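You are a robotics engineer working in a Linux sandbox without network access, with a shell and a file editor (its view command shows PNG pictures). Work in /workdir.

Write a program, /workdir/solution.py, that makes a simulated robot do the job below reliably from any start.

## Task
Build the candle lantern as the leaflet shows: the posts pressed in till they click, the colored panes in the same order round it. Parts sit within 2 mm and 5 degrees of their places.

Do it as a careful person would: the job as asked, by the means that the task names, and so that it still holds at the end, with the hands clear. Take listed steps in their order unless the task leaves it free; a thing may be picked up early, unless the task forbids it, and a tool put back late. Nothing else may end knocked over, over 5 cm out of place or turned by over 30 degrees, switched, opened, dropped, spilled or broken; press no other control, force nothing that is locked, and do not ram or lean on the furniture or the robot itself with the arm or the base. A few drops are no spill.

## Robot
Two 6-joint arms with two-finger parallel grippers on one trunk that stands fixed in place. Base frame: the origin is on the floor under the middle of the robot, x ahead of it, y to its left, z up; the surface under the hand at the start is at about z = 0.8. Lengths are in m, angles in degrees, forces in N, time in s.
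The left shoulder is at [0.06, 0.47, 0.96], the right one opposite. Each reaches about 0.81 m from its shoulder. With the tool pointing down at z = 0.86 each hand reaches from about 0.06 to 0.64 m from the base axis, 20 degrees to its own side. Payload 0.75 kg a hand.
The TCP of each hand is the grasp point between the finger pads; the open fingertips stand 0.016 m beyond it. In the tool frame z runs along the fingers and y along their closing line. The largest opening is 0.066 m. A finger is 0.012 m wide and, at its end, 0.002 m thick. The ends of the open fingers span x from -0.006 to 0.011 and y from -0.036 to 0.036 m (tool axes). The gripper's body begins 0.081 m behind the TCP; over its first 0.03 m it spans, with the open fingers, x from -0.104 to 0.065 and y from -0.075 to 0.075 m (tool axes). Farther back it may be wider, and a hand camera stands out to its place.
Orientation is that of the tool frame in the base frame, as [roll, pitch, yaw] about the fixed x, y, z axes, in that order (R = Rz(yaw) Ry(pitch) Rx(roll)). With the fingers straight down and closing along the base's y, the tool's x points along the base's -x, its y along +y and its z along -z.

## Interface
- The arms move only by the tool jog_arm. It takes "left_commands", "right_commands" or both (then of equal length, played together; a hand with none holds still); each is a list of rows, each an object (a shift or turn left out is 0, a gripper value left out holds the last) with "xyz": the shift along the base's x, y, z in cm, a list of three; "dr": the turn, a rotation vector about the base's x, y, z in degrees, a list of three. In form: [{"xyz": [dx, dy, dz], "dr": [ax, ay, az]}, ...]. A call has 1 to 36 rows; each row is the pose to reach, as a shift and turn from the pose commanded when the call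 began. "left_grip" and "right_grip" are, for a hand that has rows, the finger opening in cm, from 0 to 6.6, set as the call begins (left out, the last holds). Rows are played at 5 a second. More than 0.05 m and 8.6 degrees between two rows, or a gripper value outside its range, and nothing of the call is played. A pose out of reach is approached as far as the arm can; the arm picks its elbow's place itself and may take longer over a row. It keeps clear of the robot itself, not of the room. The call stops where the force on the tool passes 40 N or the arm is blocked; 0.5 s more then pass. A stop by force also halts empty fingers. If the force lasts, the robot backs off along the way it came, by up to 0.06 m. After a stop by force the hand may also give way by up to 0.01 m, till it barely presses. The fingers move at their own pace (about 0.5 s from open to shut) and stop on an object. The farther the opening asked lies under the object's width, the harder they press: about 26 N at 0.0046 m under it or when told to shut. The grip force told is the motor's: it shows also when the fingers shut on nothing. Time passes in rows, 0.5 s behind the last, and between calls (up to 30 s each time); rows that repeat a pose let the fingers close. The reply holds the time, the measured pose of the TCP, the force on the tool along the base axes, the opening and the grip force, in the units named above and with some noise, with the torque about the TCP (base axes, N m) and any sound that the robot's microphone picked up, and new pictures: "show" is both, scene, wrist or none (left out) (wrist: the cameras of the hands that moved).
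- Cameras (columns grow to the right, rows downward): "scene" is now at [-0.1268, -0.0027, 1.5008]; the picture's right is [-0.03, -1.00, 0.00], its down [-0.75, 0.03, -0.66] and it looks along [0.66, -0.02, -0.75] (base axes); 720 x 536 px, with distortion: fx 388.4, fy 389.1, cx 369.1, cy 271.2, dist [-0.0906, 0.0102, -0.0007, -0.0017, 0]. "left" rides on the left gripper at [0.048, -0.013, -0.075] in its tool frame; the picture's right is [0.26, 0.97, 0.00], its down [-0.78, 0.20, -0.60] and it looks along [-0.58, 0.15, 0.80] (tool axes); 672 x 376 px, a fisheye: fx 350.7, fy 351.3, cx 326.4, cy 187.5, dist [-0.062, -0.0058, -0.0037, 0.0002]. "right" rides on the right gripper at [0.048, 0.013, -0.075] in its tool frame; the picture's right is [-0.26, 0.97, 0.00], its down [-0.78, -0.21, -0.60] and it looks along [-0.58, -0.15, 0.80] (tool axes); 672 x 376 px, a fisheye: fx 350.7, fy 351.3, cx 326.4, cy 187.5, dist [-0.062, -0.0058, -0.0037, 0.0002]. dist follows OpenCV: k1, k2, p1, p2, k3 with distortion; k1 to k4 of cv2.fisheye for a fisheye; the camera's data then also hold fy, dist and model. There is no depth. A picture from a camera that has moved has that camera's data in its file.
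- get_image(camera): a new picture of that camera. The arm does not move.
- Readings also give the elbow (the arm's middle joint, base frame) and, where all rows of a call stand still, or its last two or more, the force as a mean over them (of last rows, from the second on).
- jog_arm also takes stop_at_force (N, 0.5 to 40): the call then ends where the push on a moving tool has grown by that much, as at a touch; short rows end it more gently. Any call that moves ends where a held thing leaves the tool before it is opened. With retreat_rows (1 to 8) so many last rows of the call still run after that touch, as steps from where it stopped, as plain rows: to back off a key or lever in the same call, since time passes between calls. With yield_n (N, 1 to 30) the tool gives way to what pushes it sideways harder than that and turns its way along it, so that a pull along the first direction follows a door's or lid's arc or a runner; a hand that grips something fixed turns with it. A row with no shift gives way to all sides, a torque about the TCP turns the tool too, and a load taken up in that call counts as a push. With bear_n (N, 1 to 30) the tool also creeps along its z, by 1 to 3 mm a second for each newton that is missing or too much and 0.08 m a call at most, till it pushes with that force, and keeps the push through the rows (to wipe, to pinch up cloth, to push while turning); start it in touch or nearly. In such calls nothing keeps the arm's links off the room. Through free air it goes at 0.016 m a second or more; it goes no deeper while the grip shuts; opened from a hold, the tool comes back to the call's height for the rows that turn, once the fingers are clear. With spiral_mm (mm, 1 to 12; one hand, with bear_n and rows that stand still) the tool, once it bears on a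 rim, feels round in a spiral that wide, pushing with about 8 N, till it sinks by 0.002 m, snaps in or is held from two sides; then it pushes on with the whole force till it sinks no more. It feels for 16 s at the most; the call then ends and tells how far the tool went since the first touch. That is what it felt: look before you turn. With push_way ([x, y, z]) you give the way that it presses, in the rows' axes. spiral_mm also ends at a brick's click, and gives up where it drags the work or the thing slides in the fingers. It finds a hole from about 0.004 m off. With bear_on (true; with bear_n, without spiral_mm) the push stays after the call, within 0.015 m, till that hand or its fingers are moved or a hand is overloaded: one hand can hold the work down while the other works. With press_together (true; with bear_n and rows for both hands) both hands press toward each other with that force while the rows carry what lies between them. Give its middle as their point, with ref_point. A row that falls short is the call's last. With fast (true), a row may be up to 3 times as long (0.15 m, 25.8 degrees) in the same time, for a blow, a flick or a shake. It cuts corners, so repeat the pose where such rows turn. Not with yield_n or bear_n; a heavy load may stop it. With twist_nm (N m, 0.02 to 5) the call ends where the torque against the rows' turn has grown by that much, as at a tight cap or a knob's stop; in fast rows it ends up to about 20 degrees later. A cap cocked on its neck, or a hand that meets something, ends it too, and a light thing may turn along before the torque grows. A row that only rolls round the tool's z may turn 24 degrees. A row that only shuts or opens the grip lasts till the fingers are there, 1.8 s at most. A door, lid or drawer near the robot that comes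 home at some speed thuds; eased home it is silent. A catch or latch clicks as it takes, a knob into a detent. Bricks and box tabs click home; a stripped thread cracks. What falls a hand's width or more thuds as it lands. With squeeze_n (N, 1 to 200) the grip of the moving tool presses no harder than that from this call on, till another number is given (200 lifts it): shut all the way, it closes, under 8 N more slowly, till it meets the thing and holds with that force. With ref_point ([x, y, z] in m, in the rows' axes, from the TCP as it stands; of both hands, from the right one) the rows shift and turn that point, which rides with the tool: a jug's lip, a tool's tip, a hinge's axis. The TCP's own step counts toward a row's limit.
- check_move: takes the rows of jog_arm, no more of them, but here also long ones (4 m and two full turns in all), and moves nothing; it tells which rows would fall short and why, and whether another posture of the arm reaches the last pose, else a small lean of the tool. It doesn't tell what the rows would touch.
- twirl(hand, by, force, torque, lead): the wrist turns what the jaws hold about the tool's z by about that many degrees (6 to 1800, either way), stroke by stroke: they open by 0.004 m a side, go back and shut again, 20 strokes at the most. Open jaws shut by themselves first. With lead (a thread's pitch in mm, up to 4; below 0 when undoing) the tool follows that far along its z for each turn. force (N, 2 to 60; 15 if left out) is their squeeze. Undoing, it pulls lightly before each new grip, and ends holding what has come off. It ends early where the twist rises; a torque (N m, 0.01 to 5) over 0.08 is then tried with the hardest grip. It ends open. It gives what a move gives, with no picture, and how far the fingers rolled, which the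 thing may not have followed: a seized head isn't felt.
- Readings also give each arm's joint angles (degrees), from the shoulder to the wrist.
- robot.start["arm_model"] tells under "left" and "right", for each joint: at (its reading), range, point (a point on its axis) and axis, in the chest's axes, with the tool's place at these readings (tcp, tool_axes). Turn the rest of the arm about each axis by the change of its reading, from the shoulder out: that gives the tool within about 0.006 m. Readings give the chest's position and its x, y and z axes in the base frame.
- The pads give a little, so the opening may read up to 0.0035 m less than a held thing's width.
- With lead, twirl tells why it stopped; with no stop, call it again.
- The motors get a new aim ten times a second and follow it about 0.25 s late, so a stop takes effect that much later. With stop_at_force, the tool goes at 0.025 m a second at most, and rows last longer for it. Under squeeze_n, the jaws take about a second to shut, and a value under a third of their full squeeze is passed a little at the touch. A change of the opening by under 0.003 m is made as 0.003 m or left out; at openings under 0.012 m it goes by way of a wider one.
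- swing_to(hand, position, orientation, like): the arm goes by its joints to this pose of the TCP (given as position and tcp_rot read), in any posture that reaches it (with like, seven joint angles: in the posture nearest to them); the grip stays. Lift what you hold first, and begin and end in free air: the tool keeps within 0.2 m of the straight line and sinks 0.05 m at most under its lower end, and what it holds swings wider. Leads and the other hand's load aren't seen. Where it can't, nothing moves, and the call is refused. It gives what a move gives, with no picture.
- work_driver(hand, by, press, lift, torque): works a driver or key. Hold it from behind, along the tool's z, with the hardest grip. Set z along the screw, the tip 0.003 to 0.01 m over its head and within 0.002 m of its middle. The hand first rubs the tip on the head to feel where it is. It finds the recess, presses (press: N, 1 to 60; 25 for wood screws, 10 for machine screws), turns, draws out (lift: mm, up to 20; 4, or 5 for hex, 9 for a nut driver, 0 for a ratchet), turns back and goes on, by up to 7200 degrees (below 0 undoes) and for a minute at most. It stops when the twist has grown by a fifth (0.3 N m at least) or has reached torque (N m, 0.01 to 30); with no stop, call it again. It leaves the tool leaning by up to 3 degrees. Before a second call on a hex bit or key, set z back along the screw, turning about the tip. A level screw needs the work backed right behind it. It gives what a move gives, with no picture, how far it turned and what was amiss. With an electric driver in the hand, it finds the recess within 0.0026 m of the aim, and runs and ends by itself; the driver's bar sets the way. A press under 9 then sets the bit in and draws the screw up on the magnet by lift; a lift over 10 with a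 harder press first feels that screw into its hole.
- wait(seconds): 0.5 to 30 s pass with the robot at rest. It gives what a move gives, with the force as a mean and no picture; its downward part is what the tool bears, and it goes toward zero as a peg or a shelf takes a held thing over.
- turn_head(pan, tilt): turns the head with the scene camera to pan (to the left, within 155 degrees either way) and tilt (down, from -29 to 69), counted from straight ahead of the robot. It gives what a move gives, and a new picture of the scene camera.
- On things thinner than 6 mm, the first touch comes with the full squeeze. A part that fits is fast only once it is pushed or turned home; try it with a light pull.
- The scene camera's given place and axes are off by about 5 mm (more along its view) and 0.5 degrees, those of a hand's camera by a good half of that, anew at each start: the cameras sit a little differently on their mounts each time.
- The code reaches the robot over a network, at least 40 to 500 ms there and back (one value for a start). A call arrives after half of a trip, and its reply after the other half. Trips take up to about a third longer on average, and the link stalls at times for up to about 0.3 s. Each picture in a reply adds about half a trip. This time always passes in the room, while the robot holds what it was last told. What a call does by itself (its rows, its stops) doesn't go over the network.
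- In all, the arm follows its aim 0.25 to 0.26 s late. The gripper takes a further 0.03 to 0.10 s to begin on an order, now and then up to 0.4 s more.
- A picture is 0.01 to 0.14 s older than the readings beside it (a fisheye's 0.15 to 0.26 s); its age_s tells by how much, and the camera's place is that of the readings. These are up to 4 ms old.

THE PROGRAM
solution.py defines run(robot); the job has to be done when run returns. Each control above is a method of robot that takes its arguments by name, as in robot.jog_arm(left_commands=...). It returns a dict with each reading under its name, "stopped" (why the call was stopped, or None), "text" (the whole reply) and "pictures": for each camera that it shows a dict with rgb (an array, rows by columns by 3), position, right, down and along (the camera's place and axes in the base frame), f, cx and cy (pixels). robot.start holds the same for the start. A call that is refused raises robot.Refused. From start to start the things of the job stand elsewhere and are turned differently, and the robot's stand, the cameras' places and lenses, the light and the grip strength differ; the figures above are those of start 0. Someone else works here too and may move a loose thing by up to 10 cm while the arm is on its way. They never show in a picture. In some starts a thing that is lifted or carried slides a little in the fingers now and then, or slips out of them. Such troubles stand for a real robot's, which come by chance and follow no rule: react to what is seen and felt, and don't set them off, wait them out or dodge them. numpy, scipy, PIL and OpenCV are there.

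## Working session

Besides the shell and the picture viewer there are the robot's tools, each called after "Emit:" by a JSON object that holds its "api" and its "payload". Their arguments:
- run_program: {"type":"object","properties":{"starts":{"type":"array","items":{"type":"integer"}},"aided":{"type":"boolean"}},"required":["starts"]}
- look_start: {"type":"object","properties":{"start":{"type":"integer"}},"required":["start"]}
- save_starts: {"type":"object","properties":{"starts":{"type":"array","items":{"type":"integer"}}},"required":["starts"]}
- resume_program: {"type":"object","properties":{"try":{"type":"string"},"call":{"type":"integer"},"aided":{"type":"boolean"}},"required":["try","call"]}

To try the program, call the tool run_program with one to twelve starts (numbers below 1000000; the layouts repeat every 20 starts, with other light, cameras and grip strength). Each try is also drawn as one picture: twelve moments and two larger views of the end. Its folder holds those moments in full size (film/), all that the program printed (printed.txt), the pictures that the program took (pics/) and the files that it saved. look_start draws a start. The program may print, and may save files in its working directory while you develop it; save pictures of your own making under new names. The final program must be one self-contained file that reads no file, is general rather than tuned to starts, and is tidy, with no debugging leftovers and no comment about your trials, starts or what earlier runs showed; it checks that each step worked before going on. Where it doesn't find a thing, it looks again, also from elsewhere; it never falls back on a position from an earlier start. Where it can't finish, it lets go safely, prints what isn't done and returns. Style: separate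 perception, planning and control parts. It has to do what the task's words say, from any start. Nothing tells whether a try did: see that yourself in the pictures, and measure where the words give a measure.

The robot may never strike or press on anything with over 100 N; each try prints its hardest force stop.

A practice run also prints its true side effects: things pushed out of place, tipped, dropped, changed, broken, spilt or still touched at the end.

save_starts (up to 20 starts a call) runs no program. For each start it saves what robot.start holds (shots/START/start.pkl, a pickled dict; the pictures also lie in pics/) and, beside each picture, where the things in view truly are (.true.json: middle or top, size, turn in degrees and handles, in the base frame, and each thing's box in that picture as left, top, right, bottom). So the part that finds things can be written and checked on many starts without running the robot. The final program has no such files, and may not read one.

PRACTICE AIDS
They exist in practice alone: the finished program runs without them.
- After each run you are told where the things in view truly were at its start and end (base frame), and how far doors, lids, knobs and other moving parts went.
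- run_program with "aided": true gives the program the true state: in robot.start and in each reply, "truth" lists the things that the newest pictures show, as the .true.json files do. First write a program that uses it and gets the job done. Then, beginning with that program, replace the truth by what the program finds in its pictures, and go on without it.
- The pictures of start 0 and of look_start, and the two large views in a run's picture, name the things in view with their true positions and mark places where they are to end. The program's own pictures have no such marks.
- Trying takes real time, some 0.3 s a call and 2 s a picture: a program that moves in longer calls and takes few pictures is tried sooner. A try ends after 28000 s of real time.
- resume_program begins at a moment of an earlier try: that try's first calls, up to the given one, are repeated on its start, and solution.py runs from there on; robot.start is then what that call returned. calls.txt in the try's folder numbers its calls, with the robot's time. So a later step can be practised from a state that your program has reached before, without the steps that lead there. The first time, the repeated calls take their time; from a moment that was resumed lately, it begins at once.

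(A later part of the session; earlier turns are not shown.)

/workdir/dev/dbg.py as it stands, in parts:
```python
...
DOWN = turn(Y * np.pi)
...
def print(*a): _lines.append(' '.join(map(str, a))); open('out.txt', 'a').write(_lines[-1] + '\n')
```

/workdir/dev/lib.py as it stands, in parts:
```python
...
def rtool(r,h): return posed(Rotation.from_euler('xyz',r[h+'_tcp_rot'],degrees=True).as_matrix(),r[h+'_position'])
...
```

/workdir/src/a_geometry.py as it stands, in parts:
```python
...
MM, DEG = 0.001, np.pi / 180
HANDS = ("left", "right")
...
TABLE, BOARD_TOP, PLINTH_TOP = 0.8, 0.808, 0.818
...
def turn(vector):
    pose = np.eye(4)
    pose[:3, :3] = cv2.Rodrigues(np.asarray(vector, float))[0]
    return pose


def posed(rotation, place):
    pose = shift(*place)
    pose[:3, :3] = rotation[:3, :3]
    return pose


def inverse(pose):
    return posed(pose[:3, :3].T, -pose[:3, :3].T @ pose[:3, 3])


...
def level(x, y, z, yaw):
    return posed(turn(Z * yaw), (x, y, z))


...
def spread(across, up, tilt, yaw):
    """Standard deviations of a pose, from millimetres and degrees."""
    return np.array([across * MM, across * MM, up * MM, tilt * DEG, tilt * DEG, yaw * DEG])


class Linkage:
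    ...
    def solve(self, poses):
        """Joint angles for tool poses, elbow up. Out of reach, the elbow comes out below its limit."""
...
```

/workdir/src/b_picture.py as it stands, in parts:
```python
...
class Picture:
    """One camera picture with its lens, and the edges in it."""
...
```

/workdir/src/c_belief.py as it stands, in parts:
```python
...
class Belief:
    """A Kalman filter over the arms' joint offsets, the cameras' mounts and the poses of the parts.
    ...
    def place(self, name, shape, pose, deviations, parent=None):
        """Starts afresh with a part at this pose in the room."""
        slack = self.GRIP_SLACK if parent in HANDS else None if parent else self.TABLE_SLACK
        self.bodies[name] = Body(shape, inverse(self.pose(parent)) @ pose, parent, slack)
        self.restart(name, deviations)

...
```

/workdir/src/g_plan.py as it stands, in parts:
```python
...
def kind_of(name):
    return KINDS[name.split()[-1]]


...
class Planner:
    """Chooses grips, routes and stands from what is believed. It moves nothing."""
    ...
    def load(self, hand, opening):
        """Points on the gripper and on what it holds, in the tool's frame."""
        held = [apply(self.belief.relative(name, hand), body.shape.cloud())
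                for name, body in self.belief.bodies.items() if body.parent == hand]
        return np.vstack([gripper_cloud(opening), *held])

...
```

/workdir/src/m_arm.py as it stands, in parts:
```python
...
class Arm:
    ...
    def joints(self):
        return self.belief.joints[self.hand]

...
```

```bash
cd /workdir && cat src/g_plan.py
```

```text
# ======================================================================================
# Planning: the leaflet's steps, grips, routes, and where the lantern has to stand for them
# ======================================================================================

DOWN = turn(Y * np.pi)


def grip(along, height, tilt, roll=0):
    """The tool in a part's frame, from millimetres and degrees; it leans toward its camera's side."""
    return shift(along * MM, 0, height * MM) @ turn(X * roll * DEG) @ turn(-Y * tilt * DEG) @ DOWN @ shift(x=-3 * MM)


@dataclass
class Kind:
    """How a kind of part is handled."""
    shape: Shape
    grips: list
    symmetry: int       # turns about its z axis that leave it alike
    width: float        # between the pads
    opening: float      # of the fingers on their way to it
    lift: float = 0.0   # that frees it from its rack
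    depth: float = 0.0  # from the rim of its place down to its seat
    foot: float = 0.0   # height of the face that goes in first
    half: float = 0.0   # half the length of that face
    play: float = 0.0   # to each side, in its place

    def turns(self):
        return np.array([turn(Z * 2 * np.pi * k / self.symmetry) for k in range(self.symmetry)])

    def holds(self):
        """Tool poses in the part's frame, by turn and grip."""
        return self.turns()[:, None] @ np.array(self.grips)

    def awkwardness(self):
        return np.array([(lean_of(pose @ DOWN) / (30 * DEG)) ** 2 for pose in self.grips])


KINDS = {
    "plinth": Kind(PLINTH, [shift(y=side * 41 * MM) @ grip(-tilt / 5, 8 - tilt / 30, tilt)
                            for side in (-1, 1) for tilt in (0, 15, 30)], 4, 42 * MM, 58 * MM),
    "candle": Kind(CANDLE, [grip(0, 42, 0), grip(0, 40, 15), grip(0, 40, 30), grip(0, 38, 45), grip(0, 32, 60)],
                   12, 37.5 * MM, 62 * MM, lift=15 * MM, depth=11 * MM, play=0.85 * MM),
    "post": Kind(POST, [grip(0, 62, 0), grip(0, 68, 15), grip(0, 80, 25), grip(0, 80, 38), grip(0, 70, 60)],
                 4, 16 * MM, 42 * MM, lift=25 * MM, depth=10 * MM, foot=-10 * MM, half=4.5 * MM, play=0.35 * MM),
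    "pane": Kind(PANE, [grip(-20, 86, 0), grip(12, 86, 15), grip(6, 87, 25), grip(8, 88, 35)],
                 2, 3 * MM, 24 * MM, lift=25 * MM, depth=100 * MM, half=43 * MM, play=0.5 * MM),
    "top": Kind(TOP, [grip(-10 if tilt == 0 else 0, 54 if roll == 0 else 52, tilt, roll) for tilt in (0, 15, 30, 45)
                      for roll in (0, -20, 20, -35, 35)],
                2, 14 * MM, 44 * MM, lift=15 * MM, depth=11 * MM, half=30 * MM, play=1.5 * MM),
}


def kind_of(name):
    return KINDS[name.split()[-1]]


@dataclass(eq=False)
class Step:
    """A part, the hand that fits it and its seat in the lantern's frame."""
    name: str
    hand: str
    seat: np.ndarray
    any_side: bool = False  # the lantern still looks alike from all four sides

    @property
    def kind(self):
        return kind_of(self.name)


STEPS = [
    Step("candle", "left", shift(z=-11 * MM), any_side=True),
    Step("first post", "left", shift(48 * MM, 48 * MM), any_side=True),
    Step("second post", "left", shift(48 * MM, -48 * MM)),
    Step("third post", "left", shift(-48 * MM, 48 * MM)),
    Step("fourth post", "left", shift(-48 * MM, -48 * MM)),
    Step("pink pane", "right", level(-48 * MM, 0, 0, 90 * DEG), any_side=True),
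    Step("blue pane", "right", level(0, 48 * MM, 0, 0)),
    Step("green pane", "right", level(0, -48 * MM, 0, 0)),
    Step("yellow pane", "right", level(48 * MM, 0, 0, 90 * DEG)),
    Step("top", "right", shift(z=100 * MM)),
]


def gripper_cloud(opening):
    """Points on the fingers and, with a margin, on the gripper's body, in the tool's frame."""
    blade = FINGER_HULLS[0]
    ends = blade.points[np.unique(np.sort(blade.simplices[:, [[0, 1], [1, 2], [2, 0]]].reshape(-1, 2)), axis=0)]
    finger = np.vstack([*np.linspace(ends[:, 0], ends[:, 1], 7), FINGER_HULLS[1].points[::2]]) + Y * opening / 2
    body = np.mgrid[-108:70:16, -79:80:15.8, -109:-76:16].reshape(3, -1).T
    body = body[(body[:, 2] == -77) | (np.abs(body[:, 0] + 20) == 88) | (np.abs(body[:, 1]) > 78)]
    wrist = np.mgrid[-60:61:30, -60:61:30, -220:-120:30].reshape(3, -1).T
    return np.vstack([finger, finger * (1, -1, 1), body * MM, wrist * MM])


class Obstacles:
    """Shapes at their poses, and the table."""

    def __init__(self, items):
        self.items = [(shape, inverse(pose)) for shape, pose in items]

    def clearance(self, points):
        return min([points[:, 2].min() - TABLE] + [shape.distance(apply(view, points)) for shape, view in self.items])

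    def crowding(self, tool, cloud):
        """A cost that grows as the gripper comes near something; infinite where it would touch."""
        gap = self.clearance(apply(tool, cloud))
        return np.inf if gap < 1 * MM else max(0.0, 1 - gap / (10 * MM)) ** 2


def squares_gap(stands, pose, half):
    """The gap between the plinth, at each of the stands, and a rectangle on the table."""
    local = inverse(level(*pose[:3, 3], yaw_of(pose))) @ stands
    centres, axes = local[:, :2, 3], local[:, :2, :2]
    along_rectangle = np.abs(centres) - half - 62 * MM * np.abs(axes).sum(2)
    along_plinth = np.abs(np.einsum("ni,nij->nj", centres, axes)) - 62 * MM - np.einsum("i,nij->nj", half, np.abs(axes))
    return np.maximum(along_rectangle.max(1), along_plinth.max(1))


class Planner:
    """Chooses grips, routes and stands from what is believed. It moves nothing."""

    HEADROOM, ROUTE_GAP, STAND_GAP, SPARE = 16 * MM, 20 * MM, 8 * MM, 0.45

    def __init__(self, belief):
        self.belief, self.linkages = belief, belief.linkages
        self.boards, self.quarter = [], np.eye(4)

    @property
    def lantern(self):
        return self.belief.pose("plinth") @ self.quarter

    def seated(self):
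        return [name for name, body in self.belief.bodies.items() if body.parent == "plinth"]

    def obstacles(self, *without):
        parts = [(body.shape, self.belief.pose(name)) for name, body in self.belief.bodies.items()
                 if name not in without and body.parent not in HANDS]
        return Obstacles(parts + [(BOARD, pose) for pose in self.boards])

    # Grips

    def hold_costs(self, hand, kind, pose, rise, obstacles, opening):
        """By turn and grip: the cost of holding a part at this pose and raising it."""
        tools, cloud = pose @ kind.holds(), gripper_cloud(opening)
        costs = np.maximum(self.linkages[hand].strain(tools), self.linkages[hand].strain(raised(tools, rise)))
        for index in zip(*np.nonzero(np.isfinite(costs))):
            costs[index] += obstacles.crowding(tools[index], cloud)
        return costs

    def pick_costs(self, step):
        kind = step.kind
        return kind.awkwardness() + self.hold_costs(step.hand, kind, self.belief.pose(step.name), kind.lift,
                                                    self.obstacles(step.name), kind.opening)

    def choose_hold(self, step):
        """The tool's pose in the part's frame that serves best to take it and to fit it, or None."""
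        kind, picks = step.kind, self.pick_costs(step)
        costs = picks + self.hold_costs(step.hand, kind, self.lantern @ step.seat, kind.depth + self.HEADROOM,
                                        self.obstacles(step.name), kind.width + 10 * MM).min(0)
        best = np.unravel_index(costs.argmin(), costs.shape)
        return kind.holds()[best] if np.isfinite(costs[best]) else None

    def choose_seat(self, step):
        """Among the turns of the seat that are alike: the best for the part as it is held, or None."""
        kind = replace(step.kind, grips=[self.belief.relative(step.hand, step.name)])
        costs = self.hold_costs(step.hand, kind, self.lantern @ step.seat, kind.depth + self.HEADROOM / 2,
                                self.obstacles(), kind.width)[:, 0]
        return self.quarter @ step.seat @ kind.turns()[costs.argmin()] if np.isfinite(costs.min()) else None

    # Routes

    def within_reach(self, hand, tool, pivot):
        """The pose, leaned toward the shoulder about the pivot as far as the arm's reach requires."""
        axis = unit(np.cross(pivot - self.linkages[hand].shoulder, Z))
        leaned = np.array([shift(*pivot) @ turn(axis * angle) @ shift(*-pivot) @ tool
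                           for angle in np.arange(0, 80, 2) * DEG])
        return leaned[np.argmax(self.linkages[hand].solve(leaned)[:, 2] > Linkage.LOW[2] + 2 * DEG)]

    def load(self, hand, opening):
        """Points on the gripper and on what it holds, in the tool's frame."""
        held = [apply(self.belief.relative(name, hand), body.shape.cloud())
                for name, body in self.belief.bodies.items() if body.parent == hand]
        return np.vstack([gripper_cloud(opening), *held])

    def route(self, hand, goal, opening):
        """Tool poses that lead up, across and down to the goal, no higher than it takes to keep clear."""
        linkage, cloud, obstacles = self.linkages[hand], self.load(hand, opening), self.obstacles()

        def climb(tool, height):
            points = apply(tool, cloud)
            lowest = points[points[:, 2].argmin()]
            rises = np.linspace(0, max(0, height - lowest[2]), 2 + int(max(0, height - lowest[2]) / (25 * MM)))
            return [self.within_reach(hand, raised(tool, rise), lowest + Z * rise) for rise in rises]

        routes = []
        for height in np.arange(0.8, 1.03, 0.03):
            up, down = climb(self.belief.pose(hand), height), climb(goal, height)
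            first, last = linkage.solve(up[-1]), linkage.solve(down[-1])
            count = 2 + int(np.max(np.abs(last - first) / (np.array([3, 3, 5, 6, 6, 6.5]) * DEG)))
            across = [linkage.tool(joints) for joints in np.linspace(first, last, count)]
            gap = min(obstacles.clearance(apply(tool, cloud)) for tool in across)
            routes.append((gap, up[1:] + across + down[::-1]))
            if gap > self.ROUTE_GAP:
                break
        return max(routes, key=lambda route: route[0])[1]

    def viewpoints(self, hand, target):
        """Tool poses from which the hand's camera sees the target between the fingers, the best first."""
        linkage, eye = self.linkages[hand], self.belief.mounts[hand][:3, 3]
        heading, obstacles = yaw_of(posed(np.outer(target - linkage.shoulder, X), target)), self.obstacles()
        cloud, views = gripper_cloud(66 * MM), []
        for yaw, tilt, distance in itertools.product(range(-60, 61, 20), range(0, 41, 10), (0.23, 0.27, 0.32)):
            rotation = turn(Z * (heading + yaw * DEG)) @ turn(-Y * tilt * DEG) @ DOWN
            tool = posed(rotation, target - apply(rotation, eye * (1, 0, 1) + distance * np.array([-0.5, 0, 0.87])))
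            cost = linkage.strain(tool) + (yaw / 60) ** 2 + (tilt / 30) ** 2 + 10 * distance
            if np.isfinite(cost) and obstacles.clearance(apply(tool, cloud)) > self.ROUTE_GAP:
                views.append((cost, tool))
        return [tool for _, tool in sorted(views, key=lambda view: view[0])]

    # Stands

    def stand_costs(self, steps, stands, spare):
        """By step and stand of the lantern: the cost of the best way to do the step."""
        costs = []
        for step in steps:
            kind, linkage = step.kind, self.linkages[step.hand]
            earlier = Obstacles([(PLINTH, self.lantern)] + [(other.kind.shape, self.lantern @ other.seat)
                                                            for other in STEPS[:STEPS.index(step)]])
            cloud, holds = gripper_cloud(kind.width + 10 * MM), step.seat @ kind.holds()
            fixed = self.pick_costs(step).min(0) + [[earlier.crowding(self.lantern @ hold, cloud) for hold in row]
                                                    for row in holds]
            tools = stands[:, None] @ holds[np.isfinite(fixed)]
            strain = np.maximum(linkage.strain(tools, spare),
                                linkage.strain(raised(tools, kind.depth + self.HEADROOM), spare))
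            costs.append(np.min(strain + fixed[np.isfinite(fixed)], axis=1, initial=np.inf))
        return np.array(costs)

    @staticmethod
    def merits(costs):
        """For each stand: how many steps in a row it serves, and a score that puts that number first."""
        served = np.cumprod(np.isfinite(costs), axis=0).astype(bool)
        return served.sum(0), np.where(served, 100 - costs, 0).sum(0)

    def stand_gaps(self, stands):
        """How far the lantern would be from the boards, the loose parts and the end of the known table."""
        gaps = [squares_gap(stands, pose, np.array([102.5, 160]) * MM) for pose in self.boards]
        for name, body in self.belief.bodies.items():
            if body.parent is None and name != "plinth":
                pose = self.belief.pose(name)
                flat = level(*pose[:3, 3], yaw_of(pose))
                points = apply(inverse(flat) @ pose, body.shape.cloud())[:, :2]
                gaps.append(squares_gap(stands, flat @ shift(*(points.min(0) + points.max(0)) / 2), np.ptp(points, 0) / 2))
        known = np.array([pose[0, 3] for pose in self.boards])
        extent = 62 * MM * np.abs(stands[:, 0, :2]).sum(1)
        gaps += [stands[:, 0, 3] - extent - known.mean() + 115 * MM, known.mean() + 125 * MM - stands[:, 0, 3] - extent]
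        return np.min(gaps, axis=0)

    def free_stands(self, yaws):
        """Stands between the boards, a centimetre apart."""
        sides = [pose[:2, 3] for pose in self.boards]
        (x, y), half = np.mean(sides, axis=0), np.ptp(sides, axis=0)[1] / 2
        stands = np.array([level(x + dx, y + dy, PLINTH_TOP, yaw) for yaw in yaws
                           for dx in np.arange(-0.06, 0.061, 0.01) for dy in np.arange(0.2 - half, half - 0.2, 0.01)])
        return stands[self.stand_gaps(stands) > self.STAND_GAP]

    def choose_quarter(self, steps):
        """While the lantern is alike from all sides, names its sides as suits the coming steps best."""
        if steps[0].any_side:
            quarters = KINDS["plinth"].turns()
            self.quarter = quarters[self.merits(self.stand_costs(steps, self.belief.pose("plinth") @ quarters, 0.1))[1].argmax()]

    def better_stand(self, steps):
        """Where the lantern should be slid for the coming steps, or None if it may stay."""
        self.choose_quarter(steps)
        now = self.lantern
        served = self.merits(self.stand_costs(steps, now[None], 0.1))[0][0]
        if served == len(steps) or (served and not steps[0].any_side):
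            return None
        period = 90 * DEG if steps[0].any_side else 360 * DEG
        stands = self.free_stands(yaw_of(now) + np.arange(0, 360, 7.5) * DEG)
        turns = wrap(np.arctan2(stands[:, 1, 0], stands[:, 0, 0]) - yaw_of(now), period)
        effort = np.abs(turns) / (90 * DEG) + np.linalg.norm(stands[:, :2, 3] - now[:2, 3], axis=1) / 0.1
        for spare in (self.SPARE, self.SPARE / 2):
            counts, scores = self.merits(self.stand_costs(steps, stands, spare))
            if counts.max(initial=0) > served:
                best = np.argmax(scores - effort)
                return level(*stands[best, :3, 3], yaw_of(now) + turns[best])
        return None

    def slide_path(self, goal, turning):
        """Stands on the way to the goal; where a turning corner needs room, the way gives it."""
        now = self.lantern
        count = 2 + int(max(abs(turning) / (6 * DEG), np.linalg.norm(goal[:2, 3] - now[:2, 3]) / 0.012))
        steps = np.array([shift(x, y) for x, y in np.mgrid[-0.04:0.041:0.004, -0.06:0.061:0.004].reshape(2, -1).T])
        path = [now]
        for share in np.linspace(0, 1, count)[1:]:
            stands = steps @ level(*(now + share * (goal - now))[:3, 3], yaw_of(now) + share * turning)
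            lack = np.maximum(0, self.STAND_GAP - self.stand_gaps(stands))
            path.append(stands[np.argmin(np.linalg.norm(steps[:, :2, 3], axis=1) + 5 * lack)])

    def choose_stroke(self, goal, favourite):
        """Hand, handle, hold and stands of the stroke that slides the lantern farthest toward the goal."""
        seated, strokes = self.seated(), []
        turning = wrap(yaw_of(goal) - yaw_of(self.lantern))
        for way in [turning] + [turning - np.sign(turning) * 2 * np.pi] * int(abs(turning) > 150 * DEG):
            path = self.slide_path(goal, way)
            for hand, name in itertools.product(HANDS, seated or ["plinth"]):
                kind = kind_of(name)
                holds = kind.holds().reshape(-1, 4, 4)
                tools = (path @ inverse(self.lantern) @ self.belief.pose(name))[:, None] @ holds
                strain = self.linkages[hand].strain(tools, 0.15)
                reached = np.cumprod(np.isfinite(strain), axis=0).astype(bool)
                for index in np.nonzero(reached[1])[0]:
                    count = reached[:, index].sum()
                    cost = (strain[:count, index].max() + np.tile(kind.awkwardness(), kind.symmetry)[index]
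                            + 2 * (hand != favourite) + {"pane": 4, "candle": 8}.get(name.split()[-1], 0))
                    strokes.append((cost + 12 * (1 - count / len(path)) + 4 * (count < len(path)), hand, name,
                                    holds[index], path[:count], tools[:count, index]))
        loose = self.obstacles("plinth", *seated)
        for _, hand, name, hold, stands, tools in sorted(strokes, key=lambda stroke: stroke[0]):
            cloud = gripper_cloud(kind_of(name).opening)
            if (np.isfinite(self.obstacles(name).crowding(tools[0], cloud))
                    and all(np.isfinite(loose.crowding(tool, cloud)) for tool in tools)):
                return hand, name, hold, stands
        return None
```

```bash
cd /workdir && cat src/m_arm.py dev/dbg.py dev/lib.py dev/mk.sh
```

```text
# ======================================================================================
# Control: soft, sticky joints are brought to the poses that the belief asks for
# ======================================================================================

def read_pose(reply, hand):
    rotation = Rotation.from_euler("xyz", reply[f"{hand}_tcp_rot"], degrees=True).as_matrix()
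    return posed(rotation, reply[f"{hand}_position"])


def between(start, end, share):
    step = step_of(end @ inverse(start))[3:]
    return posed(turn(step * share) @ start, start[:3, 3] + share * (end - start)[:3, 3])


def gap_between(first, second):
    """Distance and angle between two poses."""
    step = step_of(inverse(first) @ second)
    return np.linalg.norm(step[:3]), np.linalg.norm(step[3:])


class Rig:
    """The link to the robot: every reply updates the readings that the belief builds on."""

    def __init__(self, robot):
        self.robot, self.reply = robot, robot.start
        self.belief = Belief({hand: inverse(read_pose(robot.start, hand)) @ Picture(robot.start["pictures"][hand]).pose
                              for hand in HANDS})
        self.take(robot.start)
        self.arms = {hand: Arm(self, hand) for hand in HANDS}

    def take(self, reply):
        for hand in HANDS:
            if f"{hand}_position" in reply:
                self.reply = reply
                self.belief.joints[hand] = self.belief.linkages[hand].solve(read_pose(reply, hand))
                self.belief.openings[hand] = reply[f"{hand}_width"]
        return reply

    def call(self, control, **arguments):
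        return self.take(getattr(self.robot, control)(**arguments))

    def picture(self, camera):
        return Picture(self.call("get_image", camera=camera)["pictures"][camera])


class Arm:
    """One arm. A joint stops short of its command by its friction band and sags under gravity."""

    BAND = np.array([0.24, 0.70, 0.47, 0.18, 0.15, 0.35]) * DEG
    GIVE = np.array([0.11, 0.11, 0.11, 0.9, 0.7, 0.9]) * DEG
    CREEP_LEAD, CREEP_TIME = np.array([0.28, 0.52, 0.42]) * DEG, 14.0
    MASSES = ((1.3, 1, (0.03, 0, 0.15)), (1.0, 2, (0, 0, 0.17)), (1.1, 5, (0, 0, 0.09)))
    ROW_SHIFT, ROW_TURN, ROWS = 0.036, 7 * DEG, 36

    def __init__(self, rig, hand):
        self.rig, self.hand, self.belief = rig, hand, rig.belief
        self.linkage = rig.belief.linkages[hand]
        self.aim = read_pose(rig.reply, hand)
        self.trim = np.zeros(6)

    @property
    def joints(self):
        return self.belief.joints[self.hand]

    @property
    def tool(self):
        return self.belief.pose(self.hand)

    @property
    def opening(self):
        return self.belief.openings[self.hand]

    @property
    def force(self):
        return np.array(self.rig.reply[f"{self.hand}_contact_force"])

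    def joints_for(self, pose):
        """The readings at which the tool is truly at this pose."""
        play = nudge(self.belief.mean[self.belief.blocks[self.hand, "play"]])
        return self.linkage.solve(pose @ inverse(play)) - self.belief.offsets(self.hand)

    def resting(self, joints):
        """The command that holds these joint angles in the middle of the friction bands."""
        frames, torque = self.linkage.frames(joints), np.zeros(6)
        for mass, link, centre in self.MASSES:
            torque[:link + 1] -= 9.8 * mass * self.linkage.jacobian(joints, apply(frames[link], centre))[2, :link + 1]
        return joints - self.GIVE * torque + self.trim

    def play(self, commands, grip=None, **options):
        """Plays joint commands as rows and keeps track of the commanded pose."""
        poses = []
        for command in commands:
            pose, last = self.linkage.tool(command), poses[-1] if poses else self.aim
            distance, angle = gap_between(last, pose)
            count = int(max(distance / 0.048, angle / (8.3 * DEG))) + 1
            poses += [between(last, pose, (k + 1) / count) for k in range(count)]
        if grip is not None:
            options[f"{self.hand}_grip"] = float(np.clip(grip * 100, 0, 6.6))
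        for first in range(0, len(poses), self.ROWS):
            part = poses[first:first + self.ROWS]
            rows = [{"xyz": (100 * (pose - self.aim)[:3, 3]).tolist(),
                     "dr": (step_of(pose @ inverse(self.aim))[3:] / DEG).tolist()} for pose in part]
            reply = self.rig.call("jog_arm", **{f"{self.hand}_commands": rows}, **options)
            self.aim = part[-1]
            if reply["stopped"]:
                self.aim = read_pose(reply, self.hand)
                break
        return reply

    def follow(self, route, dwell=2, **options):
        """Leads the joints along a route of readings, each command ahead by the friction band."""
        route = np.array([self.joints, *route])
        lead, commands = np.zeros(6), []
        for before, joints in zip(route, route[1:]):
            lead = np.clip(lead + 8 * (joints - before), -self.BAND, self.BAND)
            commands.append(self.resting(joints) + lead)
        return self.play(commands + commands[-1:] * dwell + [self.resting(route[-1])], **options)

    def line(self, start, end, stride=ROW_SHIFT):
        distance, angle = gap_between(start, end)
        count = int(max(distance / stride, angle / self.ROW_TURN)) + 1
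        return [self.joints_for(between(start, end, (k + 1) / count)) for k in range(count)]

    def sweep(self, start, end):
        """A route on which all joints turn evenly."""
        count = 1
        while True:
            route = np.linspace(start, end, count + 1)
            poses = [self.linkage.tool(joints) for joints in route]
            gaps = np.max([gap_between(a, b) for a, b in zip(poses, poses[1:])], axis=0)
            excess = max(gaps[0] / self.ROW_SHIFT, gaps[1] / self.ROW_TURN)
            if excess <= 1:
                return list(route[1:])
            count = max(count + 1, int(count * excess))

    def move(self, *poses, stride=ROW_SHIFT, **options):
        """Moves the tool along straight lines through the poses."""
        stops = [self.tool, *poses]
        return self.follow([joints for a, b in zip(stops, poses) for joints in self.line(a, b, stride)], **options)

    @property
    def command(self):
        return self.linkage.solve(self.aim)

    def creep(self, point, miss):
        """One step that shifts a point on the tool by the miss. The wrist stays; the big joints creep."""
        change = np.linalg.solve(self.linkage.jacobian(self.joints, point)[:3, :3], miss)
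        far = np.abs(change) > 0.45 * self.CREEP_LEAD + 0.08 * DEG
        seconds = 0.6 if far.any() else np.clip(np.max(np.abs(change) / self.CREEP_LEAD) * self.CREEP_TIME, 0.6, 4)
        lead = np.where(far, np.sign(change) * self.BAND[:3] + 0.8 * change,
                        np.clip(change * self.CREEP_TIME / seconds, -self.CREEP_LEAD, self.CREEP_LEAD))
        rest, wrist = self.resting(self.joints)[:3], self.command[3:]
        self.play([np.r_[rest + lead, wrist]] * int(5 * seconds) + [np.r_[rest + 0.8 * change, wrist]])

    def sinking(self, point):
        """The way of a point on the tool while the shoulder alone lowers it by one unit."""
        way = self.linkage.jacobian(self.joints, point)[:3, 1]
        return way / -way[2]

    def dip(self, point, depth):
        """Lowers a point on the tool by the shoulder alone, which keeps the other joints stuck where they are."""
        angle = -depth / self.linkage.jacobian(self.joints, point)[2, 1]
        start, lift = np.r_[self.resting(self.joints)[:3], self.command[3:]], np.eye(6)[1]
        lead = np.sign(angle) * self.BAND[1]
        return self.play([start + lift * (lead + share * angle) for share in (0, 0.25, 0.5, 0.75, 1, 1, 1)]
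                         + [start + lift * (lead / 2 + angle)])

    def press(self, point, force):
        """Commands a straight downward push at a point on the tool."""
        torque = -force * self.linkage.jacobian(self.joints, point)[2]
        start = self.command
        end = self.resting(self.joints) + self.GIVE * torque + self.BAND * np.tanh(torque)
        return self.play([*np.linspace(start, end, 5)[1:], end, end])

    def grip(self, opening, **options):
        return self.play([self.command] * 5, grip=opening, **options)

    def anchor(self):
        """Gives the arm a command that is known exactly, by way of a swing to where it stands."""
        pose = self.linkage.tool(self.resting(self.joints))
        self.rig.call("swing_to", hand=self.hand, position=pose[:3, 3].tolist(),
                      orientation=Rotation.from_matrix(pose[:3, :3]).as_euler("xyz", degrees=True).tolist())
        self.aim = pose

    def look(self, *names):
        return self.belief.observe(self.hand, self.rig.picture(self.hand), names)


# ---- development helpers
import pickle, time
np.set_printoptions(linewidth=200, suppress=True, precision=2)
DOWN = turn(Y * np.pi)
class Logged:
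    def __init__(s, robot):
        s.r, s.start, s.Refused, s.log = robot, robot.start, robot.Refused, [('start', {}, robot.start)]
    def __getattr__(s, name):
        def f(**kw):
            out = getattr(s.r, name)(**kw)
            s.log.append((name, kw, out))
            return out
        return f
    def save(s):
        slim = [(n, k, {a: b for a, b in r.items() if a != 'pictures'}) for n, k, r in s.log]
        pickle.dump(slim, open('log.pkl', 'wb'))
KINDS = {'lantern plinth': ('plinth', PLINTH, 9), 'votive candle': ('candle', CANDLE, -24), 'lantern top': ('top', TOP, -28.5), 'grooved post': ('post', POST, -50.5)}
KINDS.update({c + ' pane': (c, PANE, -49) for c in ('pink', 'blue', 'green', 'yellow')})
def seed(belief, truth):
    n = 0
    for t in sorted(truth, key=lambda t: t['centre'][1]):
        if t['name'] in KINDS:
            name, shape, dz = KINDS[t['name']]
            if name == 'post': name += str(n); n += 1
            belief.place(name, shape, posed(turn(Z * t['yaw'] * DEG), np.array(t['centre']) + Z * dz * MM), spread(4, .5 if name == 'plinth' else 1, .2 if name == 'plinth' else 1, 2))
def truth_of(reply, name, near=None):
    ts = [t for t in reply.get('truth', []) if name in t['name']]
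    if near is not None: ts.sort(key=lambda t: np.linalg.norm(np.array(t['centre'][:2]) - near[:2]))
    return [(t['centre'], t['yaw'], t['tilt']) for t in ts[:1]]
def fmt(T):
    s = step_of(T); return '%s mm %s deg' % ((s[:3] / MM).round(2), (s[3:] / DEG).round(1))
def overlay(belief, hand, picture, names, tag):
    im = cv2.resize((255 * (picture.rgb[:, :, ::-1] / 255.) ** .7).astype(np.uint8), None, fx=2, fy=2, interpolation=cv2.INTER_CUBIC)
    for k, n in enumerate(names):
        T = belief.relative(n, (hand, 'mount')); P, D = belief.visible_edges(picture, (hand, 'mount'), n, belief.bodies[n].shape, T)
        for u in picture.project(apply(T, P)):
            cv2.circle(im, tuple(np.round(((u + .5) * 2 - .5) * 16).astype(int).tolist()), 14, [(0, 255, 0), (255, 255, 0), (255, 0, 255), (0, 255, 255)][k % 4], -1, cv2.LINE_AA, 4)
    cv2.imwrite('ov_%s.jpg' % tag, im[::-1, ::-1])
def dbg_look(self, *names):
    pic = self.rig.picture(self.hand); n = len(self.rig.robot.log) - 1
    before = pickle.dumps((self.belief.mean, self.belief.covariance, self.belief.blocks, {k: (b.pose, b.parent, b.slack) for k, b in self.belief.bodies.items()}, self.belief.joints, self.belief.openings, self.belief.mounts))
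    open('bel_%03d.pkl' % n, 'wb').write(pickle.dumps((self.hand, names, before)))
    seen = self.belief.observe(self.hand, pic, names)
    overlay(self.belief, self.hand, pic, names, '%03d_%s' % (n, self.hand))
    print('  look', n, self.hand, ' '.join('%s:%d/%.2f' % (k, v.points, v.match) for k, v in seen.items()))
    return seen
Arm.look = dbg_look
def status(arm, tag=''):
    r = arm.rig.reply; h = arm.hand
    print(tag, '#%d t%.0f' % (len(arm.rig.robot.log) - 1, r['time_s']), 'F', r[h + '_contact_force'], 'w', r[h + '_width'], r['stopped'] or '', *[(k, r[k]) for k in r if not k.startswith(('left_', 'right_', 'chest', 'head', 'time', 'text', 'truth', 'pict', 'stopp')) and 'allow' not in k])
def viewpoint(arm, target, yaw, tilt, rng, ang=25):
    R = turn(Z * yaw) @ turn(-Y * tilt) @ DOWN; m = arm.belief.mounts[arm.hand]
    ray = unit(np.array([-np.sin(ang * DEG), -m[1, 3] / rng, np.cos(ang * DEG)]))
    return posed(R, target - R[:3, :3] @ (m[:3, 3] + rng * ray))
def azimuth(arm, p): d = p - arm.linkage.shoulder; return np.arctan2(d[1], d[0])
def jgo(arm, T, **kw):
    q = arm.joints_for(T); assert arm.linkage.allows(q), q / DEG
    return arm.follow(arm.sweep(arm.joints, q), **kw)
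def up(T, dz): return shift(z=dz) @ T
def run(robot):
    robot = Logged(robot)
    try: experiment(robot)
    finally: robot.save()
def near(arm, T):
    while arm.joints_for(T)[2] < 22 * DEG:
        d = unit((arm.linkage.shoulder - T[:3, 3]) * (1, 1, 0)); T = shift(*(d * .005)) @ T
    return T
import builtins, atexit
_lines = []
def print(*a): _lines.append(' '.join(map(str, a))); open('out.txt', 'a').write(_lines[-1] + '\n')
import glob,pickle,json,sys,time
from scipy.optimize import least_squares
exec(''.join(open(f).read() for f in sorted(glob.glob('/workdir/src/[a-y]_*.py'))))
np.set_printoptions(linewidth=200,suppress=True,precision=2)
def rtool(r,h): return posed(Rotation.from_euler('xyz',r[h+'_tcp_rot'],degrees=True).as_matrix(),r[h+'_position'])
def drawpts(pic,sets,scale=2,gamma=0.7):
    im=cv2.resize((255*(np.clip(pic.rgb[:,:,::-1],0,255)/255.)**gamma).astype(np.uint8),None,fx=scale,fy=scale,interpolation=cv2.INTER_CUBIC)
    for uv,col in sets:
        for u in np.asarray(uv).reshape(-1,2):
            if np.all(np.abs(u)<5000): cv2.circle(im,tuple(np.round(((u+0.5)*scale-0.5)*16).astype(int)),14,col,-1,cv2.LINE_AA,4)
    return im
def sheet(path,ims,cols):
    H=max(i.shape[0] for i in ims);W=max(i.shape[1] for i in ims);M=np.zeros((-(-len(ims)//cols)*H,cols*W,3),np.uint8)
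    for k,im in enumerate(ims): r,c=divmod(k,cols); M[r*H:r*H+im.shape[0],c*W:c*W+im.shape[1]]=im
    cv2.imwrite(path,M)
def label(im,t,y=14): cv2.putText(im,t,(4,y),0,0.5,(0,0,255),1); return im
def commands(L,h):
    """per call: (index, list of commanded joints per row, reply)"""
    K=Linkage(h); aim=rtool(L[0][2],h); out=[]
    for i,(n,k,r) in enumerate(L):
        if n=='swing_to' and k['hand']==h: aim=posed(Rotation.from_euler('xyz',k['orientation'],degrees=True).as_matrix(),k['position']); out.append((i,np.array([K.solve(aim)]),r)) if 'like' in k else 0
        if h+'_commands' in k:
            P=[posed(turn(np.array(c['dr'])*DEG)@aim,aim[:3,3]+np.array(c['xyz'])/100) for c in k[h+'_commands']]; aim=P[-1]
            if r['stopped']: aim=rtool(r,h)
            out.append((i,np.array([K.solve(p) for p in P]),r))
    return out
class _R: pass
def armof(h):
    a=Arm.__new__(Arm); a.linkage=Linkage(h); a.trim=np.zeros(6); return a
SHAPES=lambda n: {'plinth':PLINTH,'candle':CANDLE,'top':TOP}.get(n, POST if n.startswith('post') else PANE)
def loadpic(path):
    d=json.load(open(path[:-4]+'.json')); d['rgb']=cv2.imread(path)[:,:,::-1]; return d
def lookdata(run,n):
    """belief before look n, the picture, hand, names"""
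    hand,names,before=pickle.load(open(f'{run}/bel_{n:03d}.pkl','rb')); mean,cov,blocks,bodies,joints,openings,mounts=pickle.loads(before)
    B=Belief(mounts); B.mean,B.covariance,B.blocks,B.joints,B.openings=mean,cov,blocks,joints,openings
    for k,(p,par,sl) in bodies.items(): B.bodies[k]=Body(SHAPES(k),p,par,sl)
    L=pickle.load(open(run+'/log.pkl','rb')); k=sum(1 for x in L[:n+1] if x[0]=='get_image' and x[1]['camera']==hand)
    return B,Picture(loadpic(sorted(glob.glob(f'{run}/pics/*_{hand}.png'))[k])),hand,names
def zoom(pic,sets,centre,half,size=600,flip=True):
    s=size/(2*half); x,y=centre
    M=np.array([[s,0,-(x-half)*s+(s-1)/2*0],[0,s,-(y-half)*s]]); im=cv2.warpAffine((255*(pic.rgb[:,:,::-1]/255.)**.7).astype(np.uint8),M,(size,size),flags=cv2.INTER_CUBIC)
    for uv,col in sets:
        for u in np.asarray(uv).reshape(-1,2):
            if np.all(np.abs(u)<3000): cv2.circle(im,tuple(np.round((M@[*u,1])*16).astype(int).tolist()),18,col,-1,cv2.LINE_AA,4)
    return im[::-1,::-1].copy() if flip else im
#!/bin/bash
cd /workdir; cat src/[a-y]_*.py dev/dbg.py "$@" > solution.py; python3 -m py_compile solution.py && echo built
```

```bash
cd /workdir && cat dev/x3.py && cat dev/x5.py && cat shots/0/pics/000_scene.true.json | head -c 3500; ls shots/0 shots/0/pics; cat dev/mont.py dev/crop.py
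```

```text
def experiment(robot):
    rig = Rig(robot); B = rig.belief; seed(B, robot.start['truth']); L, R = rig.arms['left'], rig.arms['right']
    for a in (L, R): a.anchor()
    jgo(R, posed(DOWN, (.3, -.6, 1.08)))
    C = B.pose('plinth')[:3, 3]; az = azimuth(L, C)
    for dy, t, r in ((0, 0, .24), (40, 10, .22)):
        jgo(L, near(L, viewpoint(L, C, az + dy * DEG, t * DEG, r, 30))); L.look('plinth')
    socks = sorted([shift(48 * MM * i, 48 * MM * j) for i, j in CORNERS], key=lambda s: -np.linalg.norm((B.pose('plinth') @ s)[:3, 3] - L.linkage.shoulder))
    for k, sock in enumerate(socks):
        name = 'post%d' % k; P = B.pose(name)
        q = min(range(4), key=lambda n: abs(wrap(yaw_of(P) + n * np.pi / 2)))
        G = turn(Z * q * np.pi / 2) @ posed(DOWN, (0.003, 0, 0.068))
        L.move(near(L, up(L.tool, max(0, 1.0 - L.tool[2, 3]))))
        jgo(L, up(P @ G, .085), grip=.05); L.look(name)
        L.move(up(B.pose(name) @ G, .03), grip=.042)
        L.move(B.pose(name) @ G, stride=.01)
        L.grip(0)
        H = inverse(L.tool) @ B.pose(name); H = shift(y=-H[1, 3]) @ H
        B.place(name, POST, L.tool @ H, np.array([1 * MM, .5 * MM, 1 * MM, 1.5 * DEG, 2 * DEG, 1.5 * DEG]), 'left')
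        L.move(up(L.tool, .03), stride=.006); L.move(up(L.tool, .10)); L.look(name); print('held', fmt(G @ B.relative(name, 'left')))
        S = B.pose('plinth') @ sock; H = lambda: inverse(B.relative(name, 'left'))
        n = min(range(4), key=lambda n: abs(wrap(yaw_of(S @ turn(Z * n * np.pi / 2) @ H() @ DOWN) - azimuth(L, S[:3, 3]))))
        seat = lambda: B.pose('plinth') @ sock @ turn(Z * n * np.pi / 2)
        err = lambda: fmt(inverse(seat()) @ B.pose(name))
        jgo(L, near(L, up(seat() @ H(), .14))); L.move(up(seat() @ H(), .04)); L.look('plinth', name)
        L.move(up(seat() @ H(), .0145), stride=.008)
        foot = lambda: apply(B.pose(name), (0, 0, -.01))
        def align(h, off):
            o = []
            for i in range(12):
                miss = apply(seat(), off) - h * L.sinking(foot()) - foot(); o.append((miss / MM).round(1).tolist())
                lat = miss + miss[2] * L.sinking(foot())
                if np.linalg.norm(lat) < .18 * MM and abs(miss[2]) < .7 * MM: break
                L.creep(foot(), miss)
            print('  align', len(o), o[:3], o[-2:])
        done = False
        for tryn, off in enumerate(((0, 0), (0, 0), (.5, 0), (-.5, 0), (0, .5), (0, -.5))):
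            off = np.array([*off, 0]) * MM
            L.look('plinth', name); align(.002, off); print(' pre', err()); L.look('plinth', name); print(' see', err()); align(.002, off)
            print(' hov', err()); L.dip(foot(), .006); print(' dip', err()); status(L, '  ')
            if foot()[2] - seat()[2, 3] < -.0028: done = True; break
            L.dip(foot(), -.004); print(' up ', err())
        print('RESULT', k, done, tryn)
        if not done: break
        L.move(seat() @ H(), stride=.002); status(L, ' in'); print(' in', err())
        for F in (8, 14, 20, 26, 32):
            if rig.reply.get('heard'): break
            L.press(foot(), F); status(L, ' F%d' % F); print('   ', err())
        L.follow([L.joints], dwell=0); L.look('plinth', name); print('after', err(), fmt(G @ B.relative(name, 'left')), truth_of(robot.log[-1][2], 'post', S[:3, 3]), truth_of(robot.log[-1][2], 'plinth'))
        L.grip(.035); B.place(name, POST, seat(), spread(.3, .3, .5, 1), 'plinth'); L.move(near(L, up(L.tool, .07)), stride=.015)
        L.look('plinth', name); print('free', err(), truth_of(robot.log[-1][2], 'post', S[:3, 3]))
def experiment(robot):
    rig = Rig(robot); L, R = rig.arms['left'], rig.arms['right']
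    for a in (L, R): a.anchor()
    jgo(R, posed(DOWN, (.3, -.6, 1.08)))
    rnd = np.random.default_rng(1)
    for P in ((.45, .47, .97),(.55, .6, .97)):
      T0 = posed(turn(Z * 10 * DEG) @ DOWN, P)
      jgo(L, T0, grip=0.015)
      az = azimuth(L, T0[:3, 3]); A = turn(Z * az)[:3, :3]
      for var in ('vert3', 'vert6', 'all3', 'all6'):
        res = []; res2 = []; t0 = rig.reply['time_s']
        for i in range(9):
            T = shift(*rnd.normal(0, .7 * MM, 3)) @ T0
            q = L.joints_for(T); dn = L.joints_for(up(T, -.001)) - q; n = int(var[-1])
            if var.startswith('vert'):
                s = np.sign(dn) * (np.abs(dn) > .02 * DEG)
                back = L.resting(q - 10 * dn) - s * L.BAND
                go = [L.resting(q - 10 * dn * (1 - k / n)) + s * L.BAND for k in range(1, n + 1)]
            else:
                s = np.sign(dn); s[[0, 3, 5]] = 1
                far = s * np.maximum(np.abs(10 * dn), np.array([.35, .4, 1, .6, 1, .6]) * DEG)
                back = L.resting(q - far) - s * L.BAND
                go = [L.resting(q - far * (1 - k / n)) + s * L.BAND for k in range(1, n + 1)]
            L.play([back, back] + go)
            f = lambda T: apply(T, (0, 0, .055))
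            res.append(np.r_[A.T @ (f(L.tool) - f(T)) / MM, A.T @ step_of(L.tool @ inverse(T))[3:] / DEG])
            L.play([go[-1] + k * dn for k in (2, 4)])
            res2.append(np.r_[A.T @ (f(L.tool) - f(up(T, -.004))) / MM])
        res, res2 = np.array(res), np.array(res2)
        print(P, var, 'dn', dn / DEG, 'time %.1f' % ((rig.reply['time_s'] - t0) / 9)); print('  mean', res.mean(0), 'sd', res.std(0, ddof=1), '| on: mean', res2.mean(0), 'sd', res2.std(0, ddof=1), 'diff sd', (res2 - res[:, :3]).std(0, ddof=1))
{"time_s": 0.0, "things": [{"name": "lantern plinth", "centre": [0.378, 0.016, 0.809], "size": [0.124, 0.124, 0.018], "yaw": 165.0, "tilt": 0, "foot_top_z": [0.8, 0.818], "box": [321, 278, 391, 337]}, {"name": "votive candle", "centre": [0.39, 0.34, 0.832], "size": [0.04, 0.04, 0.048], "yaw": 149.0, "tilt": 0, "foot_top_z": [0.808, 0.856], "box": [195, 285, 220, 311]}, {"name": "blue pane", "centre": [0.342, -0.324, 0.857], "size": [0.086, 0.003, 0.098], "yaw": -91.0, "tilt": 0, "foot_top_z": [0.808, 0.906], "box": [494, 288, 548, 317]}, {"name": "pink pane", "centre": [0.442, -0.325, 0.857], "size": [0.086, 0.003, 0.098], "yaw": -91.0, "tilt": 0, "foot_top_z": [0.808, 0.906], "box": [485, 252, 534, 281]}, {"name": "yellow pane", "centre": [0.292, -0.323, 0.857], "size": [0.086, 0.003, 0.098], "yaw": -91.0, "tilt": 0, "foot_top_z": [0.808, 0.906], "box": [499, 308, 556, 337]}, {"name": "green pane", "centre": [0.392, -0.325, 0.857], "size": [0.086, 0.003, 0.098], "yaw": -91.0, "tilt": 0, "foot_top_z": [0.808, 0.906], "box": [489, 268, 541, 298]}, {"name": "lantern top", "centre": [0.332, -0.189, 0.836], "size": [0.124, 0.124, 0.057], "yaw": -172.0, "tilt": 0, "foot_top_z": [0.808, 0.865], "box": [418, 291, 491, 352]}, {"name": "grooved post", "centre":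 [0.44, 0.415, 0.87], "size": [0.016, 0.016, 0.121], "yaw": -92.0, "tilt": 0, "foot_top_z": [0.81, 0.931], "box": [162, 250, 187, 287]}, {"name": "grooved post", "centre": [0.438, 0.345, 0.87], "size": [0.016, 0.016, 0.121], "yaw": -92.0, "tilt": 0, "foot_top_z": [0.81, 0.931], "box": [194, 250, 216, 287]}, {"name": "grooved post", "centre": [0.436, 0.275, 0.87], "size": [0.016, 0.016, 0.121], "yaw": -92.0, "tilt": 0, "foot_top_z": [0.81, 0.931], "box": [226, 250, 246, 287]}, {"name": "grooved post", "centre": [0.434, 0.205, 0.87], "size": [0.016, 0.016, 0.121], "yaw": -92.0, "tilt": 0, "foot_top_z": [0.81, 0.931], "box": [261, 262, 277, 287]}, {"name": "post board", "centre": [0.382, 0.311, 0.81], "size": [0.32, 0.205, 0.02], "yaw": -92.0, "tilt": 0, "foot_top_z": [0.8, 0.82], "box": [137, 272, 301, 350]}, {"name": "self-inking stamp", "centre": [0.55, 0.17, 0.835], "size": [0.06, 0.034, 0.07], "yaw": -90.0, "tilt": 0, "foot_top_z": [0.8, 0.87], "box": [278, 234, 307, 258]}, {"name": "pane board", "centre": [0.368, -0.259, 0.81], "size": [0.32, 0.205, 0.02], "yaw": -91.0, "tilt": 0, "foot_top_z": [0.8, 0.82], "box": [406, 272, 567, 351]}, {"name": "open ink pad", "centre": [0.555, 0.06, 0.807], "size": [0.11, 0.07, 0.014], "yaw": -90.0, "tilt": 0, "foot_top_z": [0.8, 0.814], "box": [317, 238, 362, 262]}, {"name": "rubber stamp", "centre": [0.55, 0.25, 0.834], "size": [0.06, 0.034, 0.068], "yaw": -90.0, "tilt": 0, "foot_top_z": [0.8, 0.868], "box": [248, 244, 275, 258]}]}shots/0:
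pics
start.pkl

shots/0/pics:
000_left.json
000_left.png
000_left.true.json
000_right.json
000_right.png
000_right.true.json
000_scene.json
000_scene.png
000_scene.true.json
import sys, cv2, numpy as np
# usage: mont.py out cols scale rot files...
out,cols,scale,rot=sys.argv[1],int(sys.argv[2]),float(sys.argv[3]),int(sys.argv[4])
ims=[]
for f in sys.argv[5:]:
    im=cv2.imread(f)
    if rot and 'scene' not in f: im=im[::-1,::-1].copy()
    im=cv2.resize(im,None,fx=scale,fy=scale,interpolation=cv2.INTER_CUBIC if scale>1 else cv2.INTER_AREA)
    cv2.putText(im,f.split('/')[-1][:-4],(4,14),0,0.5,(0,0,255),1)
    ims.append(im)
H=max(i.shape[0] for i in ims);W=max(i.shape[1] for i in ims)
rows=-(-len(ims)//cols)
M=np.zeros((rows*H,cols*W,3),np.uint8)
for k,im in enumerate(ims):
    r,c=divmod(k,cols); M[r*H:r*H+im.shape[0],c*W:c*W+im.shape[1]]=im
cv2.imwrite(out,M)
import sys, cv2, numpy as np
# usage: crop.py out cols size  file:x,y,half ... (coords in the raw picture; hand pictures are shown turned 180)
out,cols,size=sys.argv[1],int(sys.argv[2]),int(sys.argv[3])
ims=[]
for a in sys.argv[4:]:
    f,c=a.split(':'); x,y,h=map(int,c.split(','))
    im=cv2.imread(f); im=cv2.copyMakeBorder(im,h,h,h,h,0)[y:y+2*h,x:x+2*h]
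    if 'scene' not in f: im=im[::-1,::-1]
    im=(255*(im/255.)**0.7).astype(np.uint8)
    im=cv2.resize(im,(size,size),interpolation=cv2.INTER_CUBIC); cv2.putText(im,f.split('/')[-1][:-4],(4,14),0,0.5,(0,0,255),1); ims.append(im)
while len(ims)%cols: ims.append(ims[0]*0)
cv2.imwrite(out,np.vstack([np.hstack(ims[i:i+cols]) for i in range(0,len(ims),cols)]))
```

View /workdir/start0/pics/000_scene.png

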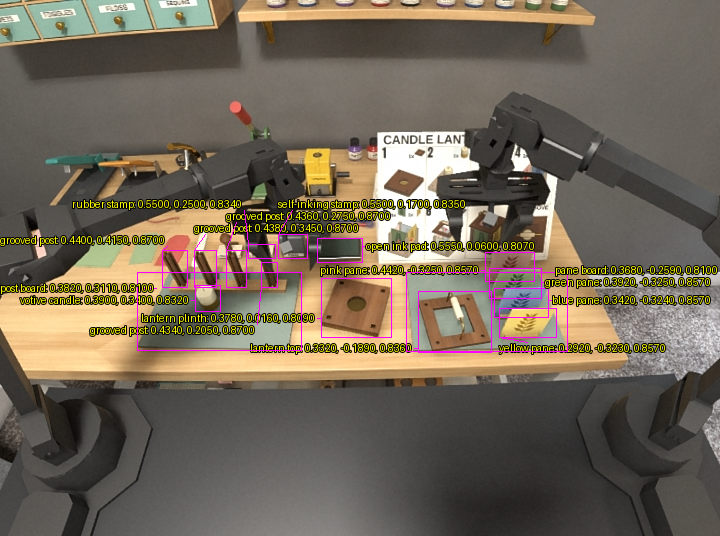

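```bash
cd /workdir && cat > dev/truth.py <<'EOF'

# ---- development helpers: seeding from the truth
TRUE_KINDS = {'lantern plinth': ('plinth', 9), 'votive candle': ('candle', -24), 'lantern top': ('top', -28.5), 'grooved post': ('post', -50.5)}
TRUE_KINDS.update({c + ' pane': (c + ' pane', -49) for c in ('pink', 'blue', 'green', 'yellow')})
def true_pose(t):
    name, dz = TRUE_KINDS[t['name']]
    R = turn(Z * t['yaw'] * DEG)
    return name, posed(R, np.array(t['centre']) + Z * dz * MM)
def seed(belief, planner, truth):
    posts = sorted([t for t in truth if t['name'] == 'grooved post'], key=lambda t: t['centre'][1])
    for t in truth:
        if t['name'] in TRUE_KINDS:
            name, pose = true_pose(t)
            if name == 'post': name = ('first', 'second', 'third', 'fourth')[posts.index(t)] + ' post'
            belief.place(name, kind_of(name).shape, pose, spread(4, .5 if name == 'plinth' else 1, .2 if name == 'plinth' else 1, 2))
    planner.boards = [level(*t['centre'][:2], BOARD_TOP, (t['yaw'] + 90) * DEG) for t in truth if t['name'].endswith('board')]
EOF
cat > dev/p1.py <<'EOF'
exec(open('/workdir/dev/lib.py').read()); exec(open('/workdir/dev/truth.py').read())
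def setup(n):
    st=pickle.load(open(f'/workdir/shots/{n}/start.pkl','rb'))
    B=Belief({h: inverse(rtool(st,h))@Picture(st['pictures'][h]).pose for h in HANDS})
    for h in HANDS: B.joints[h]=B.linkages[h].solve(posed(DOWN,(.3,.6 if h=='left' else -.6,1.08))); B.openings[h]=.066
    P=Planner(B); tr=json.load(open(f'/workdir/shots/{n}/pics/000_scene.true.json'))['things']; seed(B,P,tr); return B,P,tr
if __name__=='__main__':
  for n in range(20):
    B,P,tr=setup(n); print(n,len(B.bodies),len(P.boards),[ (t['name'],t['tilt']) for t in tr if t['tilt']>2 and t['name'] in TRUE_KINDS], 'missing',{s.name for s in STEPS}-set(B.bodies))
EOF
python3 dev/p1.py
```

```text
0 11 2 [] missing set()
1 11 2 [('votive candle', 16)] missing set()
2 11 2 [('votive candle', 19)] missing set()
3 11 2 [] missing set()
4 11 2 [] missing set()
5 11 2 [] missing set()
6 11 1 [] missing set()
7 11 1 [] missing set()
8 11 2 [] missing set()
9 11 1 [('votive candle', 18)] missing set()
10 11 0 [('votive candle', 4)] missing set()
11 11 2 [] missing set()
12 11 2 [('votive candle', 93)] missing set()
13 11 1 [] missing set()
14 11 1 [('lantern top', 5)] missing set()
15 11 2 [] missing set()
16 11 2 [] missing set()
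17 11 2 [('votive candle', 18)] missing set()
18 11 2 [] missing set()
19 11 1 [] missing set()
```

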